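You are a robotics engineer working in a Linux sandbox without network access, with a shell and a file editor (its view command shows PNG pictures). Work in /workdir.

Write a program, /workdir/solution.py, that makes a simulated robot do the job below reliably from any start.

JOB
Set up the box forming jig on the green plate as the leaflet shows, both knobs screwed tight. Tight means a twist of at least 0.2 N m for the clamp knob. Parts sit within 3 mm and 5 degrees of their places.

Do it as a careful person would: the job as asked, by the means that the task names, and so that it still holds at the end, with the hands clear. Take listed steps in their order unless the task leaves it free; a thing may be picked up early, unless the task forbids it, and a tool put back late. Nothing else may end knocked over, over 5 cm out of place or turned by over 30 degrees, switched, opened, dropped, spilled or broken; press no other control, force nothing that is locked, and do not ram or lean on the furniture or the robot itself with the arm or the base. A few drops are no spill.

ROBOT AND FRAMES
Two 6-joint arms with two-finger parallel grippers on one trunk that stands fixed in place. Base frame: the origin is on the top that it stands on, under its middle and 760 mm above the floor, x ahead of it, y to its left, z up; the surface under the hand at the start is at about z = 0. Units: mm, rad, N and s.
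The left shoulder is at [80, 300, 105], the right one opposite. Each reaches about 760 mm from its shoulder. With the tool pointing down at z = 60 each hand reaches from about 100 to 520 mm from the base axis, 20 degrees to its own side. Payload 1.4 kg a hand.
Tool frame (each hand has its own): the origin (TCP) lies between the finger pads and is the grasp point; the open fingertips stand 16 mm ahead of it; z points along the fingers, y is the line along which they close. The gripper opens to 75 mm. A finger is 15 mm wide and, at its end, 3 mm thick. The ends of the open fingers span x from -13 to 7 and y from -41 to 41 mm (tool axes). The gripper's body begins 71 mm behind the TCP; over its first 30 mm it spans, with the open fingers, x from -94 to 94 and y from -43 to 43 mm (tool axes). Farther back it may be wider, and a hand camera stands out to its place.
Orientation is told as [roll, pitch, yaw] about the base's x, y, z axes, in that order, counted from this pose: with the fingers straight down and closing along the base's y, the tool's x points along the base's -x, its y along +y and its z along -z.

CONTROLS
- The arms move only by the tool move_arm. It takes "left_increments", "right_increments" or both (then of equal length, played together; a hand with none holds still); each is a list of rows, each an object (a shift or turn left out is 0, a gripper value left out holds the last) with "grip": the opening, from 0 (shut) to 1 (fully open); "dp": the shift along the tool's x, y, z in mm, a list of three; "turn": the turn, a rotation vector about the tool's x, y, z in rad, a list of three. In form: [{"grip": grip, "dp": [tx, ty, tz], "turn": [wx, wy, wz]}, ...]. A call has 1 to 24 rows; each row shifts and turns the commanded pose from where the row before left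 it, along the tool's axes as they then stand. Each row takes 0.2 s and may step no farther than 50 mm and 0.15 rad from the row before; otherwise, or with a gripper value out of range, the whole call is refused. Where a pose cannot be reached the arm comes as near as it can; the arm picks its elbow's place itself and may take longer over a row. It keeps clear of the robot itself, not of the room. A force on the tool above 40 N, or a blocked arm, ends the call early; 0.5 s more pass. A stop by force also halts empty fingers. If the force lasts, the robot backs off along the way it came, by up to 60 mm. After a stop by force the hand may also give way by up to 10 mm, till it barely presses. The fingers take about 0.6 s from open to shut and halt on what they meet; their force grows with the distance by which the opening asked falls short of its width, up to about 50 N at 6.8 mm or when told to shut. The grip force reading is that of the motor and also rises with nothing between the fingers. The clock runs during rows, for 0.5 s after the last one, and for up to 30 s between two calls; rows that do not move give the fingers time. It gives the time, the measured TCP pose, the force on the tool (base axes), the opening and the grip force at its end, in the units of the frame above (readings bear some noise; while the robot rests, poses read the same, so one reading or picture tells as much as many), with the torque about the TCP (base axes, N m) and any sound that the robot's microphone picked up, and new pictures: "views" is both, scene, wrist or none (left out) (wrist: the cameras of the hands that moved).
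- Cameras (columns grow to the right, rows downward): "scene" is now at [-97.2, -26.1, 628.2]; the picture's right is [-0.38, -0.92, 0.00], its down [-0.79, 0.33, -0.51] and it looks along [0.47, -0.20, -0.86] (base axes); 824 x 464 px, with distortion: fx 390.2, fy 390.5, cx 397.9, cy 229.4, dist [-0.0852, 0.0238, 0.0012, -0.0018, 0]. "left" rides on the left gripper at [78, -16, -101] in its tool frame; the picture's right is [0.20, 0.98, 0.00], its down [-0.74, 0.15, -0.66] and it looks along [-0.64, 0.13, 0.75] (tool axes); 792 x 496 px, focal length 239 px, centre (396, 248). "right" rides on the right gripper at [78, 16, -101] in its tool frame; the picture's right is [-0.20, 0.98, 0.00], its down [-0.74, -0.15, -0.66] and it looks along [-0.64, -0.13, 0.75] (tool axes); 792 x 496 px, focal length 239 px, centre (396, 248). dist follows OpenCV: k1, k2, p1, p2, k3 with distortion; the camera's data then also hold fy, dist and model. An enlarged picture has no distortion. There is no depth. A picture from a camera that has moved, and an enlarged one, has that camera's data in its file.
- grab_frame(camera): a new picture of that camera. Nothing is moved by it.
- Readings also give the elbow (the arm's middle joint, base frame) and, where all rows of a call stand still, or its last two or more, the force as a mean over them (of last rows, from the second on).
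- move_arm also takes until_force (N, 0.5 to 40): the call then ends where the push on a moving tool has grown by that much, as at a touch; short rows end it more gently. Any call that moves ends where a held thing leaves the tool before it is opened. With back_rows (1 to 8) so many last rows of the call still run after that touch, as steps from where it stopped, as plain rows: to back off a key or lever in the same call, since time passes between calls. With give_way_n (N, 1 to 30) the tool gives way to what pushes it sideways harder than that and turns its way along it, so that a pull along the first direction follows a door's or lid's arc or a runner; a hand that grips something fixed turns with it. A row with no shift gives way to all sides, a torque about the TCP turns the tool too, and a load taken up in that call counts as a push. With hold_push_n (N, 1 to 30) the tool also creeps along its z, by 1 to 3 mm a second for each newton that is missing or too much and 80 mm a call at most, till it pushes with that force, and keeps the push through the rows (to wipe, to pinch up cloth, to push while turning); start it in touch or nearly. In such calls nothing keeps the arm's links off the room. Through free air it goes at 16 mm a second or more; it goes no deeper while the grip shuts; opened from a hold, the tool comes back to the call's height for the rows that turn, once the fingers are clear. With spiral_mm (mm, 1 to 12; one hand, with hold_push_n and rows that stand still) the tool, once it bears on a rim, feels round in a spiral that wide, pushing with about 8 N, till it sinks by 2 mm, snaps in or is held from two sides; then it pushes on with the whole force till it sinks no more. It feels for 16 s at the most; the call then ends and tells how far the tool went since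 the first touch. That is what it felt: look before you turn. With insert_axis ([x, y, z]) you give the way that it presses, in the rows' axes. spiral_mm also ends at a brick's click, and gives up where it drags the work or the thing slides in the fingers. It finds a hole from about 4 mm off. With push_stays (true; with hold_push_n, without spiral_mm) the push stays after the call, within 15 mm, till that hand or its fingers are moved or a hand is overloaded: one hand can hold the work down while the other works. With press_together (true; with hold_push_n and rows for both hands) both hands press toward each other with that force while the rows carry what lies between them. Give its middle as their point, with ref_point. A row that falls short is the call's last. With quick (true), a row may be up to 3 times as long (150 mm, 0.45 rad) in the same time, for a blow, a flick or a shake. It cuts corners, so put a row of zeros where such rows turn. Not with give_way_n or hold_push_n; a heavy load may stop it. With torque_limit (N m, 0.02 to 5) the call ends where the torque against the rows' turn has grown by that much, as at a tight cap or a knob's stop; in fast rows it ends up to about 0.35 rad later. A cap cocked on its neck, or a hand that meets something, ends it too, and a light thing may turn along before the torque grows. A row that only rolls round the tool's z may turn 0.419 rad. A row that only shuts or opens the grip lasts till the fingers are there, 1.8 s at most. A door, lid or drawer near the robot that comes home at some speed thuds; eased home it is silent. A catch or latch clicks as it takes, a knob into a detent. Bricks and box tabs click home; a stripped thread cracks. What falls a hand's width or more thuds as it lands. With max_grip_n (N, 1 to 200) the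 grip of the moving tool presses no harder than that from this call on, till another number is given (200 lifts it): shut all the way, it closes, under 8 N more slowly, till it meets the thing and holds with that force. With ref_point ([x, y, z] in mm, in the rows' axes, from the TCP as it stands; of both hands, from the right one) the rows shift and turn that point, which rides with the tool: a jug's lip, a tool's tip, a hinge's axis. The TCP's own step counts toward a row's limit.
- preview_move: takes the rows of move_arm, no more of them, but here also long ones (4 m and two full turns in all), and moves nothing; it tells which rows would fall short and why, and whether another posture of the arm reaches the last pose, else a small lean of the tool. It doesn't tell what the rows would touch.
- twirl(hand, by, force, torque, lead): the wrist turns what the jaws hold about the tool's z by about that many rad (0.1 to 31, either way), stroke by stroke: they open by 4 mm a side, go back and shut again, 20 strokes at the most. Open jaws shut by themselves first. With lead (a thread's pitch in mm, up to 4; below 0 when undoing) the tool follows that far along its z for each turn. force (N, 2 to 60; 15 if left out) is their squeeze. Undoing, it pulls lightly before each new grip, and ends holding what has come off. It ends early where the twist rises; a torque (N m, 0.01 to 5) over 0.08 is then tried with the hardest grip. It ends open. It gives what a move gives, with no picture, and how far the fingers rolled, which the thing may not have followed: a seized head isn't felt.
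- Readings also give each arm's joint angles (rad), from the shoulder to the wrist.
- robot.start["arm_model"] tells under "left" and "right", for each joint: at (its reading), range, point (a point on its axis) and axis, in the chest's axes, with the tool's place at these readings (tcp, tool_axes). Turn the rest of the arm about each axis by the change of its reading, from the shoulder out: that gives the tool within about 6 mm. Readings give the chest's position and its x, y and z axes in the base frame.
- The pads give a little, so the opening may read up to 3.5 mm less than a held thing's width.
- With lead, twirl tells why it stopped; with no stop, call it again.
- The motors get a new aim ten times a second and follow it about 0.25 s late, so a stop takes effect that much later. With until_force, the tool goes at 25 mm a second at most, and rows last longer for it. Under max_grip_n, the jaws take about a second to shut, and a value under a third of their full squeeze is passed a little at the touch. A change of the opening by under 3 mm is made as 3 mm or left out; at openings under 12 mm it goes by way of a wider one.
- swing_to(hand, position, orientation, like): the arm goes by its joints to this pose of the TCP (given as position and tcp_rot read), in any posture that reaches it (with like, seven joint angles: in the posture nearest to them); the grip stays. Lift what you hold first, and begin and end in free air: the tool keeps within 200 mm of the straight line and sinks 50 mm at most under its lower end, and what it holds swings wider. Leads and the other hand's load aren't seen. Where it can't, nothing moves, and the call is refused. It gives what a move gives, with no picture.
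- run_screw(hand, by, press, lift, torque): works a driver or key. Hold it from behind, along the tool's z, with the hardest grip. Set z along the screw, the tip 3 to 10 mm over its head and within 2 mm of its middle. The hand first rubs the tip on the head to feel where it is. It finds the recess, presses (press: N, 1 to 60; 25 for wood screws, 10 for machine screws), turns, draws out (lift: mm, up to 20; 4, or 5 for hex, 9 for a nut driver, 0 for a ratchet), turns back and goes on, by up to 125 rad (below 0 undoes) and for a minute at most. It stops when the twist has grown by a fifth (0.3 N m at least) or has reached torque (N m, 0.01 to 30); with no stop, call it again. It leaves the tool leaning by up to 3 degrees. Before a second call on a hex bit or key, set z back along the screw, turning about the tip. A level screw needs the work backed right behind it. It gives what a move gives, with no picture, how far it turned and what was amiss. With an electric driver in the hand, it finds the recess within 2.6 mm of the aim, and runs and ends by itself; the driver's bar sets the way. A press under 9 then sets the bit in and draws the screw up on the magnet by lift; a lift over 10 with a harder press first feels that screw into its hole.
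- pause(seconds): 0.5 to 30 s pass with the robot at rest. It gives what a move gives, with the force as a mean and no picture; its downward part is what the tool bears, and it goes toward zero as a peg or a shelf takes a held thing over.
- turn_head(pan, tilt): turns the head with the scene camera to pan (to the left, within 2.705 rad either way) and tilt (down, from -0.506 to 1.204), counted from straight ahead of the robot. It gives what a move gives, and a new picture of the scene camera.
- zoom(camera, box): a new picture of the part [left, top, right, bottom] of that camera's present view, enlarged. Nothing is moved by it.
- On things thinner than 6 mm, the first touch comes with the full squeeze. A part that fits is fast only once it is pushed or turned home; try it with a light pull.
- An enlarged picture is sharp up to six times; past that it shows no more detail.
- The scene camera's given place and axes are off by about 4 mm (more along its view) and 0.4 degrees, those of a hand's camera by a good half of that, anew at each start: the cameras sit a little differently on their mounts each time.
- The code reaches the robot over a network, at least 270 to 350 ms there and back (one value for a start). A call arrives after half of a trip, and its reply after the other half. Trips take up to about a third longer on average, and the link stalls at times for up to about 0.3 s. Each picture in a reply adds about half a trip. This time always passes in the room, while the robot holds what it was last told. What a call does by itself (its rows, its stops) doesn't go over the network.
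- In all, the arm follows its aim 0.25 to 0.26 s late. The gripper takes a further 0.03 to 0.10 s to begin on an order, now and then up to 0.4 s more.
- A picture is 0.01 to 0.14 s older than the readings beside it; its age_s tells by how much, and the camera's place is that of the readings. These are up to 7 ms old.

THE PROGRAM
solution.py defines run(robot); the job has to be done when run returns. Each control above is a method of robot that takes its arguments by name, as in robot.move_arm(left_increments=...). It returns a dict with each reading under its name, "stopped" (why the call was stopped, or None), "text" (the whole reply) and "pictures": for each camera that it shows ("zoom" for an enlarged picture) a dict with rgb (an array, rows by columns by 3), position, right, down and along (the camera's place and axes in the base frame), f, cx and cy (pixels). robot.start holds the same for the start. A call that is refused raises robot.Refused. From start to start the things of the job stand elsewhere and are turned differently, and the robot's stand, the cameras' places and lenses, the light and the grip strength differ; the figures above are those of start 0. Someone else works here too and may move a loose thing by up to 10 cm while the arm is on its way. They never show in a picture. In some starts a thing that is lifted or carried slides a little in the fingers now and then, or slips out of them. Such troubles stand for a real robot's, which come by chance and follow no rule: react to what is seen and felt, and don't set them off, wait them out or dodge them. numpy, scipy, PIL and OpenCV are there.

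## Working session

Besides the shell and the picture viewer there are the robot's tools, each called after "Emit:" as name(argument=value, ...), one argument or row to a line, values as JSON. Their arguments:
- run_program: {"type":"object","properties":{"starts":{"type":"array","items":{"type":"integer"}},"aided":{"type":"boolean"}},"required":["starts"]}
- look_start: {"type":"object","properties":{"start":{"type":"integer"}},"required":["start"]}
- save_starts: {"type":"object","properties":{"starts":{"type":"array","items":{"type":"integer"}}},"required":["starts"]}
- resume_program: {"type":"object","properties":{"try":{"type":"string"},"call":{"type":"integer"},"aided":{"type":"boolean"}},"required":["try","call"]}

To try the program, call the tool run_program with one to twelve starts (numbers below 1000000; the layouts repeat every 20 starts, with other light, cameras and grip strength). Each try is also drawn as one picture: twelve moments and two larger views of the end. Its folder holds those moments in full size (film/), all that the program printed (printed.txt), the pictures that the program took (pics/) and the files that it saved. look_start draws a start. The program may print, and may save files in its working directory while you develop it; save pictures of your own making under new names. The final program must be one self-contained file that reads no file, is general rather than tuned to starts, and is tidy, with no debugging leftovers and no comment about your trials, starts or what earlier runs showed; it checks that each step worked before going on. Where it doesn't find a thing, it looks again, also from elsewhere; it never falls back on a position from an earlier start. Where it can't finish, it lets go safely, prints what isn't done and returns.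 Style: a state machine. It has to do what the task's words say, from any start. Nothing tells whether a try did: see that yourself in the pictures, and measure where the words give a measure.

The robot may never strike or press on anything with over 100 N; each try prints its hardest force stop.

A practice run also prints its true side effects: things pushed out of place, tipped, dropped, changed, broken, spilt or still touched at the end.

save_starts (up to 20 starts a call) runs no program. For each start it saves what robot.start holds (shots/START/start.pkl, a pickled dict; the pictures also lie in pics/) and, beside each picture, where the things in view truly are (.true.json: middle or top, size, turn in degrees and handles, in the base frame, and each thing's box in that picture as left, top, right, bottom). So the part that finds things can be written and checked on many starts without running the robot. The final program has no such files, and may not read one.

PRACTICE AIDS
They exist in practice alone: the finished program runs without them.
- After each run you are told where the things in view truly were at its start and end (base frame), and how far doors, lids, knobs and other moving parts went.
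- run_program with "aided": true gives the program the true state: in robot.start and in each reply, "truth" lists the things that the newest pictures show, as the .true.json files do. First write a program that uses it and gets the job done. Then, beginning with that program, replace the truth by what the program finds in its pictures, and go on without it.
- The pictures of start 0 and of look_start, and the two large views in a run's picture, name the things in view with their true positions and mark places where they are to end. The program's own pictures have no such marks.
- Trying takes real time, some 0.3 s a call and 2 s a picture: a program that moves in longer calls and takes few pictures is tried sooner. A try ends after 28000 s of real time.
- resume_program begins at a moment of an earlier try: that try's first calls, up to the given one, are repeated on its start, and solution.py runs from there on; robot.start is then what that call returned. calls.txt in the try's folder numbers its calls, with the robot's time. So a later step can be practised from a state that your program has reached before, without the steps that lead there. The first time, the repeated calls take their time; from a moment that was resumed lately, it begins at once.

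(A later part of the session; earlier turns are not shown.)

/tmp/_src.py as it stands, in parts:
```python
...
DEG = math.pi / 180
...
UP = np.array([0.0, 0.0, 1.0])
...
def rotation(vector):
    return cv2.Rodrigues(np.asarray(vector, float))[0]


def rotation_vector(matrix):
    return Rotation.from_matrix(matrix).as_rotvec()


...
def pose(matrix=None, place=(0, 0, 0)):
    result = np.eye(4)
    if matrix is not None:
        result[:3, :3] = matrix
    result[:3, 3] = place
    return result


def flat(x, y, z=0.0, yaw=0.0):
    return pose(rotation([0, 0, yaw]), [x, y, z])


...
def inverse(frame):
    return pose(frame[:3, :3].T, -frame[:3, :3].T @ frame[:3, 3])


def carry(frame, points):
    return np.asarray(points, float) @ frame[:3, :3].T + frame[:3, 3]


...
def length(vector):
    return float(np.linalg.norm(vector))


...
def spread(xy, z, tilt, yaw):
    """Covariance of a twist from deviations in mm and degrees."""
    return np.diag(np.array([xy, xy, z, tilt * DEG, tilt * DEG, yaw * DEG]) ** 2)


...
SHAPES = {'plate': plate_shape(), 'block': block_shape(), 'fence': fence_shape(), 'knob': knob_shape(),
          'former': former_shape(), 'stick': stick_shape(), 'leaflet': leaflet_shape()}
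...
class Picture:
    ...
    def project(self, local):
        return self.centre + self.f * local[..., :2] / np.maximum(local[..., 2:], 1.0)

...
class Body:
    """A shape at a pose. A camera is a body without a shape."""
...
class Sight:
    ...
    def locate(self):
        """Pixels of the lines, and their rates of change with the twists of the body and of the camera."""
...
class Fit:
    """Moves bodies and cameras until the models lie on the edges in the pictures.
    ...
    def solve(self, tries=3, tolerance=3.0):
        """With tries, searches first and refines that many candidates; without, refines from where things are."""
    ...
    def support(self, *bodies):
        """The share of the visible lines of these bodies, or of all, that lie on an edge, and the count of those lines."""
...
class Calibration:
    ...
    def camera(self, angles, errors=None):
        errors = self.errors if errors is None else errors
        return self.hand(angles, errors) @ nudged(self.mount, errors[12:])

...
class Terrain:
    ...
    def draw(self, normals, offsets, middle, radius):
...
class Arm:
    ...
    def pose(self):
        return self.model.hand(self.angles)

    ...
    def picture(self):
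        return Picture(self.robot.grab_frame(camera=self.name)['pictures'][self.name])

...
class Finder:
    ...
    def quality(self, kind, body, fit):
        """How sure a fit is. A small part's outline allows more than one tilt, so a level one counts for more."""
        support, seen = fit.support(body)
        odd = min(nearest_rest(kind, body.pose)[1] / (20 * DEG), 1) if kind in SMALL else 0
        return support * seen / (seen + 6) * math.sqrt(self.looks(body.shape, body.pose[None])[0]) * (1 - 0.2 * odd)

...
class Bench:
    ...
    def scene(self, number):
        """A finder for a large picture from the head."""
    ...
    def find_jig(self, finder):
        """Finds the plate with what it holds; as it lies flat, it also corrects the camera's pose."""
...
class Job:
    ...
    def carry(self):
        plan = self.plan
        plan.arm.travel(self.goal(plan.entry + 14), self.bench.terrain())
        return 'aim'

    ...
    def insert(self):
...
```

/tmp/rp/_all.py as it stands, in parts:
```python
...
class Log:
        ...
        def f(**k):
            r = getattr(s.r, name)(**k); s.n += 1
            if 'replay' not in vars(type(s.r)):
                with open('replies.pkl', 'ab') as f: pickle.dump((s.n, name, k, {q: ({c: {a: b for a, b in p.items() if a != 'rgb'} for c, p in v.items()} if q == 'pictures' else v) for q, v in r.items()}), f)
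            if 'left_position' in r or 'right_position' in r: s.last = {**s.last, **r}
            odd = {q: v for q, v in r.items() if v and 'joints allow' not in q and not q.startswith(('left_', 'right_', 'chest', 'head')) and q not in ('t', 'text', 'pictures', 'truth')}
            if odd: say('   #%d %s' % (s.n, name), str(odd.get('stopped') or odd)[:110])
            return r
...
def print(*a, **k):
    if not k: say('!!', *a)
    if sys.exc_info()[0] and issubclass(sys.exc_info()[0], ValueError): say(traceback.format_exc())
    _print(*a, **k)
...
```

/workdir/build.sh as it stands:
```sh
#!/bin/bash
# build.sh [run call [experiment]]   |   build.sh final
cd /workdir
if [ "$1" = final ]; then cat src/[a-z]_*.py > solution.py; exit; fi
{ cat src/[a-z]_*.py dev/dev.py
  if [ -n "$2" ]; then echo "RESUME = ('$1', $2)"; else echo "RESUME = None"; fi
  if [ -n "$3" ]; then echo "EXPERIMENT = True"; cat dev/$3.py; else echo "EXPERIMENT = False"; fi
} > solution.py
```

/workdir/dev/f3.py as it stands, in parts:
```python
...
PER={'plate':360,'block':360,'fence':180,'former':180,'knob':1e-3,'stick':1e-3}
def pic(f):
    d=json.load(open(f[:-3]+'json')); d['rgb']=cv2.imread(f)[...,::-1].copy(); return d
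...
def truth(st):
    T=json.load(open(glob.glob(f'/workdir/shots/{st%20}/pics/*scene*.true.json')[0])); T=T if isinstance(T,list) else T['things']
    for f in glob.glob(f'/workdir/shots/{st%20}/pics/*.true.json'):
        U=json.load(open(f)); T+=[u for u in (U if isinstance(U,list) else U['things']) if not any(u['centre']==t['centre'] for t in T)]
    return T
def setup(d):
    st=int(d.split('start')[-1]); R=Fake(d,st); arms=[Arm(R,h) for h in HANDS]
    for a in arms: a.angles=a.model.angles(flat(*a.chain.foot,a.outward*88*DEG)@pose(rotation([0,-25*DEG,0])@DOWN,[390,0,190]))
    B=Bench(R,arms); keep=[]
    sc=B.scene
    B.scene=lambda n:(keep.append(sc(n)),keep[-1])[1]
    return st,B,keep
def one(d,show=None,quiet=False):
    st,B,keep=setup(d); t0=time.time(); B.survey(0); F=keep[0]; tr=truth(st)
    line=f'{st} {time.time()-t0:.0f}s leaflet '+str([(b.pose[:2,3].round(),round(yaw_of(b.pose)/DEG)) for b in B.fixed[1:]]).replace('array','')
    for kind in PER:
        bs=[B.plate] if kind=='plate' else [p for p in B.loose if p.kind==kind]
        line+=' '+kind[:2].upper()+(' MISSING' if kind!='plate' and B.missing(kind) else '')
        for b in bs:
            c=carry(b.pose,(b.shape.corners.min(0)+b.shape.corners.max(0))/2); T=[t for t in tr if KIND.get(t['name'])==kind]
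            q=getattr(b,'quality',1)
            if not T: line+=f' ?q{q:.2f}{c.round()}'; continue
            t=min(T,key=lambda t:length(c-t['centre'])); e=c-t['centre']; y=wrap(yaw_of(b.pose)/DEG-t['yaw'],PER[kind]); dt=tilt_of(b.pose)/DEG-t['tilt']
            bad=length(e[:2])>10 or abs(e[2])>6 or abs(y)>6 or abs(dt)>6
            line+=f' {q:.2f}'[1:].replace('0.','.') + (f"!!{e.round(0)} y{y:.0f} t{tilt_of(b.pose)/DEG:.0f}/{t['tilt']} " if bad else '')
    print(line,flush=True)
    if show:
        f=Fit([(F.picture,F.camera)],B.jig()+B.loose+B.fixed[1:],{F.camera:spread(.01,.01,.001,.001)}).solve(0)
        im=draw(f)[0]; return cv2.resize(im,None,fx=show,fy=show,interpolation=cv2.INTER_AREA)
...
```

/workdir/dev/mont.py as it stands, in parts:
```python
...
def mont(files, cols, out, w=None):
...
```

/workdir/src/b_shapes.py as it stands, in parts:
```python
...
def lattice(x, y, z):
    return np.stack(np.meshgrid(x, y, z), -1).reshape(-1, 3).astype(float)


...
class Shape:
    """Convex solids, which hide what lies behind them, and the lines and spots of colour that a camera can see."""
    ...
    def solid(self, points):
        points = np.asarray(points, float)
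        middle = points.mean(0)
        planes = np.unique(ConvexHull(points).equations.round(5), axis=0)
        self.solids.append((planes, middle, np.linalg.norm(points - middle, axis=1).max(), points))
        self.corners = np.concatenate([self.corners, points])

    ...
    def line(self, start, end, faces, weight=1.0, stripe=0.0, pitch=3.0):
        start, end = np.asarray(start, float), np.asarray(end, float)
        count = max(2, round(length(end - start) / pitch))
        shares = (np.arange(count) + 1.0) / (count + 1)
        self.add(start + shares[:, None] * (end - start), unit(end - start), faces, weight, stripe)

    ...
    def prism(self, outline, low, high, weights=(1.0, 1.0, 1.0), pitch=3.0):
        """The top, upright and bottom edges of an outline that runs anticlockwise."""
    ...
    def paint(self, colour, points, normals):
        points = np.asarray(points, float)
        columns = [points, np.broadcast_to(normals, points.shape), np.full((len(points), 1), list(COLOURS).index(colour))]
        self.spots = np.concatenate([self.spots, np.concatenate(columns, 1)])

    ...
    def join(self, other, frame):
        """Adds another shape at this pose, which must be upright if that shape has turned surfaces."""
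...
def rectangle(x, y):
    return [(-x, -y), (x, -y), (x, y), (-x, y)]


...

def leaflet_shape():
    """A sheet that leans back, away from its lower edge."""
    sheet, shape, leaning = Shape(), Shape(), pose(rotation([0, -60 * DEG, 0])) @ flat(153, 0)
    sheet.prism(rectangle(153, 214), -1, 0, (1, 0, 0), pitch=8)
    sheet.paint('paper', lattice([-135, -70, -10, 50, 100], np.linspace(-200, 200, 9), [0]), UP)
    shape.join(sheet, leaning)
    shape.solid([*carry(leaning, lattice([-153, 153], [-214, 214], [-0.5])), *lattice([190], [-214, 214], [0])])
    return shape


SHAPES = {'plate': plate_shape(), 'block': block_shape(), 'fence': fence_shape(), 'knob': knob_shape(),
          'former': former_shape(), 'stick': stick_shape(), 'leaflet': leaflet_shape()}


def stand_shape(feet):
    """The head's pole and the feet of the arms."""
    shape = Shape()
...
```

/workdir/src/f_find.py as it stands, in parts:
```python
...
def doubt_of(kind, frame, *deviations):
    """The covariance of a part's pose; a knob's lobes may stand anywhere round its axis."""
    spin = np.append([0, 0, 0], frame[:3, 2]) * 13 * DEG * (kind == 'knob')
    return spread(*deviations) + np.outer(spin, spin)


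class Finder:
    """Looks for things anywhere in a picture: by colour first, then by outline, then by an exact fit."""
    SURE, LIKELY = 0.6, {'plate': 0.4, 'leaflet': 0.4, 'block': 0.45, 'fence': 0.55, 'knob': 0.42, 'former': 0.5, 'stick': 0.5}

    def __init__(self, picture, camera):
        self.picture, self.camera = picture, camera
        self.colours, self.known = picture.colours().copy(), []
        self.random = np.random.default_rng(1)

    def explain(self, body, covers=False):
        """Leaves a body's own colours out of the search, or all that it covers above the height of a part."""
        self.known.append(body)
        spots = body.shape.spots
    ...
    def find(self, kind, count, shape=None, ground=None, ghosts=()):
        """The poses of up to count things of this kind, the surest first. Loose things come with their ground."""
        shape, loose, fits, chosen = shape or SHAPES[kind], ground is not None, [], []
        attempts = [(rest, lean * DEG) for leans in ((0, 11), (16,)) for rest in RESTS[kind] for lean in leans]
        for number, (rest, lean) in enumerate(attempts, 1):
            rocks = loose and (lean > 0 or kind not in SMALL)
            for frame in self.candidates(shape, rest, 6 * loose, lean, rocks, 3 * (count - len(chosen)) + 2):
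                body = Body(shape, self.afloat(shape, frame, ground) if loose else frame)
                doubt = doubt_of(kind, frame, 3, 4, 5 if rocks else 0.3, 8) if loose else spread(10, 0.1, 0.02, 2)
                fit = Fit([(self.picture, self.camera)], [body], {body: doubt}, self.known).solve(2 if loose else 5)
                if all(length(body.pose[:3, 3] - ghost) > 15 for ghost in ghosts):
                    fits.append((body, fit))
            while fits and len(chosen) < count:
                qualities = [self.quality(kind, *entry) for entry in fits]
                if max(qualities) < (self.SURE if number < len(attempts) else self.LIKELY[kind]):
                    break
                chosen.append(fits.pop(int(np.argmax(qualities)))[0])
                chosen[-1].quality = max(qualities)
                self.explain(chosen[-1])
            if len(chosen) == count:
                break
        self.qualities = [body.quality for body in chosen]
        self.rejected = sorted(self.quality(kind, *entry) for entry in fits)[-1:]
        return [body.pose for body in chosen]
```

```bash
cd /workdir/dev && cat ../out/p1.txt; cat > /tmp/l2.py <<'E'
import sys; sys.path.insert(0,'/workdir/dev'); sys.argv=['x']
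exec(open('/workdir/dev/f3.py').read().split("if __name__")[0])
ims=[]
for d,xy in (('018_start50',(415,-77)),('018_start44',(414,22))):
    st,B,keep=setup('/workdir/runs/'+d); F=B.scene(0); B.find_jig(F)
    sh=SHAPES['leaflet']; b=Body(sh,flat(*xy)); Fit([(F.picture,F.camera)],[b],{b:spread(3,.1,.02,1)},F.known).solve(5)
    leaning=pose(rotation([0, -60 * DEG, 0])) @ flat(153, 0)
    u,v=np.meshgrid(np.arange(230,-230,-.5),np.arange(170,-170,-.5))
    P=carry(inverse(F.camera.pose)@b.pose@leaning,np.stack([v,u,0*u],-1)); px=F.picture.project(P).astype(np.float32)
    im=cv2.remap(F.picture.rgb,px,None,cv2.INTER_LINEAR); ims.append(im[...,::-1])
    g=im.astype(float).mean(2)
    from scipy.signal import find_peaks
    r=np.percentile(g[:,60:-60],80,axis=1); print('x',[170-.5*i for i in find_peaks(-r,prominence=8)[0]])
    c=np.percentile(g[140:-50],80,axis=0); print('y',[230-.5*i for i in find_peaks(-c,prominence=8)[0]])
cv2.imwrite('/workdir/out/a.png',cv2.resize(np.hstack(ims),None,fx=.7,fy=.7,interpolation=cv2.INTER_AREA))
E
python3 /tmp/l2.py
```

```text
knob 0 ['r.', 'r.', 'r.', 'r.', 'r.', 'r.', 'r.', 'r.'] 0.3s
knob 1 ['lrtr.', 'rtl.', 'rrtr.', 'rtr.', 'rrtr.', 'rltl.', 'rrtr.', 'rrtr.'] 12.2s
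x [np.float64(154.5), np.float64(143.0), np.float64(121.5), np.float64(39.5), np.float64(-10.0), np.float64(-89.0), np.float64(-91.0), np.float64(-141.5), np.float64(-149.5)]
y [np.float64(198.0), np.float64(97.5), np.float64(-3.5), np.float64(-104.5), np.float64(-205.0), np.float64(-215.5)]
x [np.float64(156.0), np.float64(142.5), np.float64(121.0), np.float64(38.0), np.float64(-10.5), np.float64(-86.5), np.float64(-141.5), np.float64(-149.0)]
y [np.float64(204.5), np.float64(104.0), np.float64(3.0), np.float64(-98.0), np.float64(-198.5)]
```

View /workdir/out/a.png

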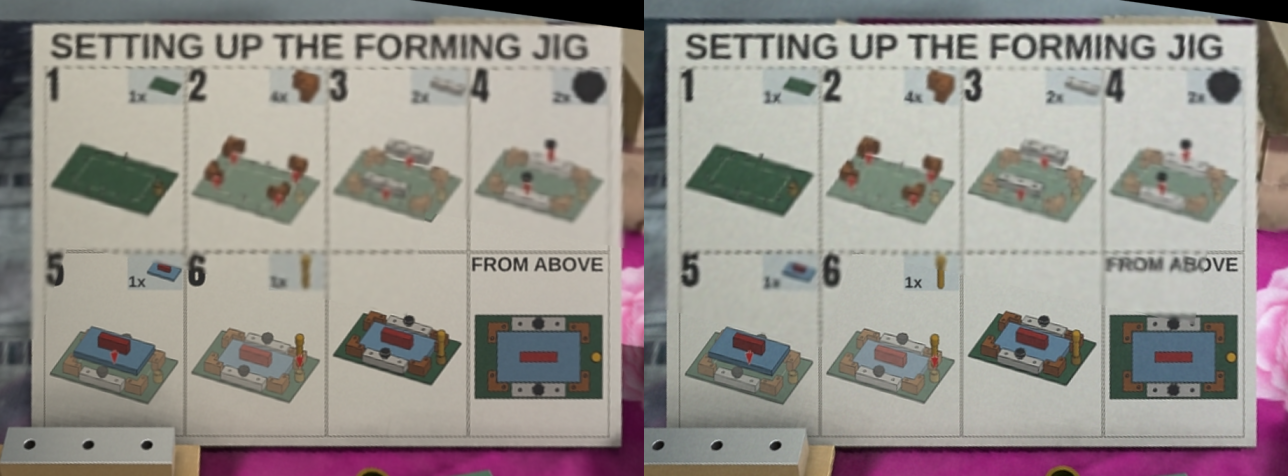

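```bash
cd /workdir && python3 - <<'E'
p='src/b_shapes.py'; s=open(p).read()
a=s.index('def leaflet_shape'); b=s.index("SHAPES = {")
s=s[:a]+'''def leaflet_shape():
    """A sheet with eight panels that leans back, away from its lower edge."""
    sheet, shape, leaning = Shape(), Shape(), pose(rotation([0, -60 * DEG, 0])) @ flat(151, 0)
    sheet.prism(rectangle(151, 210.6), -1, 0, (1, 0, 0), pitch=8)
    for x in (118.5, -12.5, -144):
        sheet.line((x, -201.5, 0), (x, 201.5, 0), (UP, UP), 0.5, pitch=12)
    for y in np.linspace(-201.5, 201.5, 5):
        sheet.line((-144, y, 0), (118.5, y, 0), (UP, UP), 0.5, pitch=12)
    sheet.paint('paper', lattice([-132, -30, -2, 85], [-186, -135, -85, -34, 16, 67, 117, 168, 205], [0]), UP)
    sheet.paint('green', lattice([34, 44], [130, 140, 150, 160, 170], [0]), UP)
    shape.join(sheet, leaning)
    shape.solid([*carry(leaning, lattice([-151, 151], [-213, 213], [-0.5])), *lattice([190], [-213, 213], [0])])
    return shape


'''+s[b:]
open(p,'w').write(s)
p='src/f_find.py'; s=open(p).read()
s=s.replace("doubt = doubt_of(kind, frame, 3, 4, 5 if rocks else 0.3, 8) if loose else spread(10, 0.1, 0.02, 2)",
 "doubt = doubt_of(kind, frame, *((3, 4, 5, 8) if rocks else (3, 1, 0.3, 8) if loose else (10, 0.1, 0.02, 2)))")
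open(p,'w').write(s)
E
cd dev; python3 /tmp/l1.py; cat ../out/p1.txt
```

```text
0 [412. -85.] -> [422. -81.] -0.5 sup 0.52/285 looks 0.73 tint 0.97 q 0.44
0 [ 416. -177.] -> [ 421. -191.] -0.4 sup 0.44/268 looks 0.56 tint 0.63 q 0.32
0 [407.  14.] -> [430.  24.] 0.2 sup 0.38/288 looks 0.31 tint 0.55 q 0.21
0 [428. 117.] -> [429. 128.] -0.0 sup 0.33/288 looks 0.24 tint 0.41 q 0.16
0 [ 605. -253.] -> [ 610. -258.] -107.3 sup 0.17/225 looks 0.44 tint 0.54 q 0.11
1 [415. -86.] -> [422. -81.] -0.5 sup 0.52/285 looks 0.73 tint 0.97 q 0.44
1 [ 411. -193.] -> [ 421. -191.] -0.4 sup 0.44/268 looks 0.56 tint 0.63 q 0.32
1 [341.  -2.] -> [331.   7.] -36.5 sup 0.15/288 looks 0.53 tint 0.61 q 0.10
1 [ 728. -301.] -> [ 730. -295.] -107.1 sup 0.18/181 looks 0.39 tint 0.62 q 0.11
1 [364. 171.] -> [370. 164.] -89.3 sup 0.20/288 looks 0.40 tint 0.54 q 0.12
2 [421. -81.] -> [422. -81.] -0.5 sup 0.52/285 looks 0.73 tint 0.97 q 0.44
2 [414.  21.] -> [430.  24.] 0.2 sup 0.38/288 looks 0.31 tint 0.55 q 0.21
2 [ 411. -193.] -> [ 421. -191.] -0.4 sup 0.44/268 looks 0.56 tint 0.63 q 0.32
2 [ 600. -108.] -> [ 603. -144.] -107.3 sup 0.18/236 looks 0.48 tint 0.69 q 0.12
2 [ 532. -328.] -> [ 549. -333.] 72.7 sup 0.25/234 looks 0.42 tint 0.59 q 0.16
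3 [410. -84.] -> [422. -81.] -0.5 sup 0.52/285 looks 0.73 tint 0.97 q 0.44
3 [ 428. -205.] -> [ 421. -191.] -0.4 sup 0.44/268 looks 0.56 tint 0.63 q 0.32
3 [381. 169.] -> [371. 170.] -97.2 sup 0.14/288 looks 0.35 tint 0.56 q 0.08
3 [ 607. -255.] -> [ 626. -263.] -107.3 sup 0.18/219 looks 0.41 tint 0.54 q 0.11
3 [512. -17.] -> [518.  -9.] -124.2 sup 0.13/87 looks 0.49 tint 0.69 q 0.09
knob 0 ['r.', 'r.', 'r.', 'r.', 'r.', 'r.', 'r.', 'r.'] 0.3s
knob 1 ['lrtr.', 'rtl.', 'rrtr.', 'rtr.', 'rrtr.', 'rltl.', 'rrtr.', 'rrtr.'] 12.2s
knob 2 ['rtrtr.', 'rtltl.', 'rtltr.', 'rtltr.', 'rtrtr.', 'rtltr.', 'rtltr.', 'ltrtr.'] 13.3s
```

```bash
cd /workdir && sed -i "s/'leaflet': 0.4,/'leaflet': 0.35,/" src/f_find.py && cd dev && sed -i 's/str(\[(b.pose\[:2,3\].round(),round(yaw_of(b.pose)\/DEG)) for b in B.fixed\[1:\]\])/str([(b.pose[:2,3].round(),round(yaw_of(b.pose)\/DEG),LQ[-1]) for b in B.fixed[1:]])/' f3.py && python3 - <<'E'
p='/workdir/dev/f3.py'; s=open(p).read()
s=s.replace("def pic(f):","""LQ=[]; _find=Finder.find
def find(self,kind,*a,**k):
    r=_find(self,kind,*a,**k)
    if kind=='leaflet': LQ.append(np.round(self.qualities+self.rejected,2).tolist())
    return r
Finder.find=find
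def pic(f):""",1).replace("length(e[:2])>10 or abs(e[2])>6","40>length(e[:2])>13 or abs(e[2])>9")
open(p,'w').write(s)
E
(timeout 560 python3 f3.py 017 > ../out/f17.txt 2>&1 &); timeout 560 python3 f3.py 018 2>&1 | cut -c1-220; sleep 20; cut -c1-220 ../out/f17.txt
```

```text
42 21s leaflet [(([422., -85.]), -1, [0.43, 0.08])] PL1.00 BL.65.67.61.60 FE.79.75 FO.77 KN.72.68 ST.60
43 20s leaflet [(([430.,  10.]), -1, [0.38, 0.08])] PL1.00 BL.73.72.71.70 FE.77.75 FO.77 KN.74.70 ST.57
44 16s leaflet [] PL1.00 BL.75.75.73.71 FE.76.68 FO.71 KN.73.72 ST.62
47 18s leaflet [(([426., -81.]), 0, [0.43, 0.1])] PL1.00 BL.75.73.72.69 FE.69.78 FO.79 KN.72.69 ST.63
50 17s leaflet [(([422., -81.]), 0, [0.44, 0.07])] PL1.00 BL.75.71.71.61!![-5.  0.  4.] y1 t14/22  FE.79.72 FO.75 KN.74.74 ST.65
51 15s leaflet [(([421., -76.]), 0, [0.42, 0.14])] PL1.00 BL.78.75.74.73 FE.78.71 FO.74 KN.70.65 ST.63
53 29s leaflet [(([423., -88.]), -1, [0.37, 0.09])] PL1.00 BL.67.62.61.60 FE.79.74 FO.74 KN.73.72 ST.61!![  3. -14.  -5.] y0 t0/0 
57 31s leaflet [(([421.,  10.]), -1, [0.45, 0.08])] PL1.00 BL.71.68.70.68 FE.78.76 FO.73 KN.71.53 ST.56!![ -0. -13.  -6.] y0 t0/0 
40 36s leaflet [(([424.,  20.]), 0, [0.4, 0.07])] PL1.00 BL.62.65.59.59 FE.78.77 FO.73 KN.72.72 ST.53
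42 21s leaflet [(([421., -85.]), -1, [0.44, 0.1])] PL1.00 BL.65.67.61.60 FE.79.74 FO.77 KN.72.69 ST.59
43 22s leaflet [(([430.,  10.]), -1, [0.39, 0.08])] PL1.00 BL.73.72.70.69 FE.77.75 FO.77 KN.74.70 ST.56
44 17s leaflet [] PL1.00 BL.76.75.73.71 FE.76.68 FO.69 KN.73.72 ST.62
47 15s leaflet [(([426., -81.]), 0, [0.42, 0.1])] PL1.00 BL.75.73.72.70 FE.78.73 FO.80 KN.71.70 ST.62
48 17s leaflet [(([ 421., -131.]), -1, [0.41, 0.14])] PL1.00 BL.76.73.73.73 FE.79.71 FO.70 KN.68.65 ST.65
50 17s leaflet [(([422., -81.]), 0, [0.44, 0.08])] PL1.00 BL.75.71.71.62!![-5.  0.  3.] y1 t15/22  FE.79.74 FO.75 KN.76.74 ST.64
57 28s leaflet [(([420.,  13.]), 0, [0.46, 0.08])] PL1.00 BL.71.68.71.66 FE.77.76 FO.74 KN.71.51 ST.56
```

```bash
cd /workdir/dev && cat > /tmp/l3.py <<'E'
import sys; sys.path.insert(0,'/workdir/dev'); sys.argv=['x']
exec(open('/workdir/dev/f3.py').read().split("if __name__")[0])
ims=[]
for d,xy in (('018_start50',(422,-81)),('018_start44',(422,20)),('018_start43',(430,10)),('018_start53',(423,-88)),('017_start48',(421,-131)),('018_start57',(421,10))):
    st,B,keep=setup('/workdir/runs/'+d); F=B.scene(0); B.find_jig(F)
    sh=SHAPES['leaflet']; b=Body(sh,flat(*xy)); f=Fit([(F.picture,F.camera)],[b],{b:spread(6,5,2,1)},F.known).solve(8)
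    print(d,b.pose[:3,3],rotation_vector(b.pose[:3,:3])/DEG,f.support(),F.quality('leaflet',b,f),[{k:v for k,v in t.items() if k in('name','centre','size','tilt')} for t in truth(st) if 'leaf' in t['name'] or 'sheet' in t['name']])
    im=draw(f)[0]; px=f.sights[0].locate()[0]; k=im.shape[1]/F.picture.size[0]; lo=np.maximum(px.min(0)*k-20,0).astype(int); hi=(px.max(0)*k+20).astype(int)
    ims.append(cv2.resize(im[lo[1]:hi[1],lo[0]:hi[0]],(640,480),interpolation=cv2.INTER_AREA))
mont(ims[:2],2,'/workdir/out/a.png')
E
python3 /tmp/l3.py
```

```text
018_start50 [419.07 -78.91   2.04] [-0.47 -0.54 -0.94] (np.float64(0.6734699414166389), np.float64(283.0)) 0.5380697159446876 []
018_start44 [416.88  24.44   2.87] [ 0.64 -0.35  1.11] (np.float64(0.6738908543194234), np.float64(288.0)) 0.5486195965568111 []
018_start43 [425.48  12.16   2.98] [-0.24 -0.74 -0.88] (np.float64(0.6484342787211883), np.float64(288.0)) 0.5647298712109681 []
018_start53 [418.47 -88.93   3.72] [ 0.58 -0.68  0.76] (np.float64(0.6655663150755371), np.float64(288.0)) 0.5178843374935842 []
017_start48 [ 419.   -131.56    1.96] [-0.42 -0.58 -1.09] (np.float64(0.6903569641530801), np.float64(288.0)) 0.5031658140763083 []
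018_start57 [416.89   9.84   2.7 ] [ 0.7  -0.7   0.64] (np.float64(0.6798511137857901), np.float64(288.0)) 0.5427178224404908 []
```

View /workdir/out/a.png

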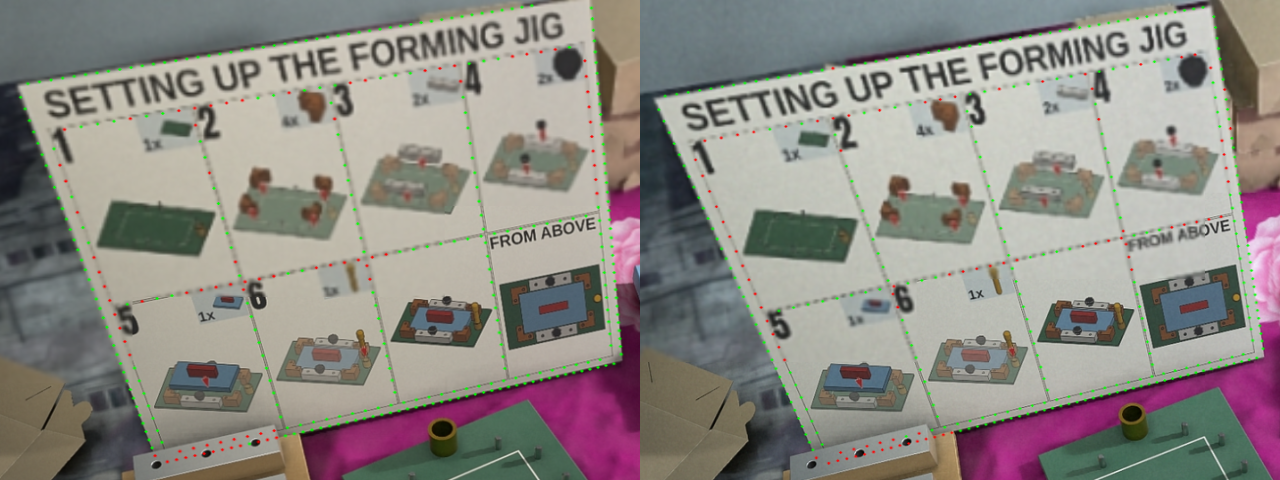

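```bash
cd /workdir && python3 - <<'E'
p='src/f_find.py'; s=open(p).read()
s=s.replace("""                doubt = doubt_of(kind, frame, *((3, 4, 5, 8) if rocks else (3, 1, 0.3, 8) if loose else (10, 0.1, 0.02, 2)))
""","""                doubt = doubt_of(kind, frame, *self.DOUBTS.get(kind, (3, 4, 5, 8) if rocks else (3, 1, 0.3, 8)))
""")
s=s.replace("""'leaflet': 0.35,""","""'leaflet': 0.38,""")
s=s.replace("""'former': 0.5, 'stick': 0.5}
""","""'former': 0.5, 'stick': 0.5}
    DOUBTS = {'plate': (10, 0.1, 0.02, 2), 'leaflet': (8, 3, 1, 2)}
""")
open(p,'w').write(s)
E
cd dev; (timeout 560 python3 f3.py 017 > ../out/f17.txt 2>&1 &); timeout 560 python3 f3.py 018 2>&1 | cut -c1-60; sleep 20; cut -c1-60 ../out/f17.txt; cd ..; ./build.sh; python3 -c "import solution"
```

```text
42 21s leaflet [(([418., -83.]), -1, [0.55, 0.1])] PL1.00 BL
43 19s leaflet [(([425.,  12.]), -1, [0.57, 0.09])] PL1.00 B
44 15s leaflet [(([417.,  24.]), 1, [0.55, 0.12])] PL1.00 BL
47 15s leaflet [(([421., -81.]), 1, [0.53, 0.12])] PL1.00 BL
50 15s leaflet [(([419., -79.]), -1, [0.54, 0.09])] PL1.00 B
51 15s leaflet [(([419., -74.]), -1, [0.54, 0.17])] PL1.00 B
53 21s leaflet [(([418., -89.]), 1, [0.52, 0.11])] PL1.00 BL
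57 27s leaflet [(([417.,  10.]), 1, [0.54, 0.09])] PL1.00 BL
40 36s leaflet [(([422.,  20.]), -1, [0.57, 0.08])] PL1.00 B
42 20s leaflet [(([418., -84.]), -1, [0.56, 0.11])] PL1.00 B
43 20s leaflet [(([425.,  12.]), -1, [0.57, 0.09])] PL1.00 B
44 14s leaflet [(([418.,  27.]), 0, [0.57, 0.11])] PL1.00 BL
47 14s leaflet [(([423., -79.]), -1, [0.54, 0.11])] PL1.00 B
48 12s leaflet [(([ 417., -133.]), 0, [0.49, 0.16])] PL1.00 
50 13s leaflet [(([419., -79.]), -1, [0.54, 0.1])] PL1.00 BL
57 23s leaflet [(([417.,  12.]), -1, [0.56, 0.09])] PL1.00 B
```

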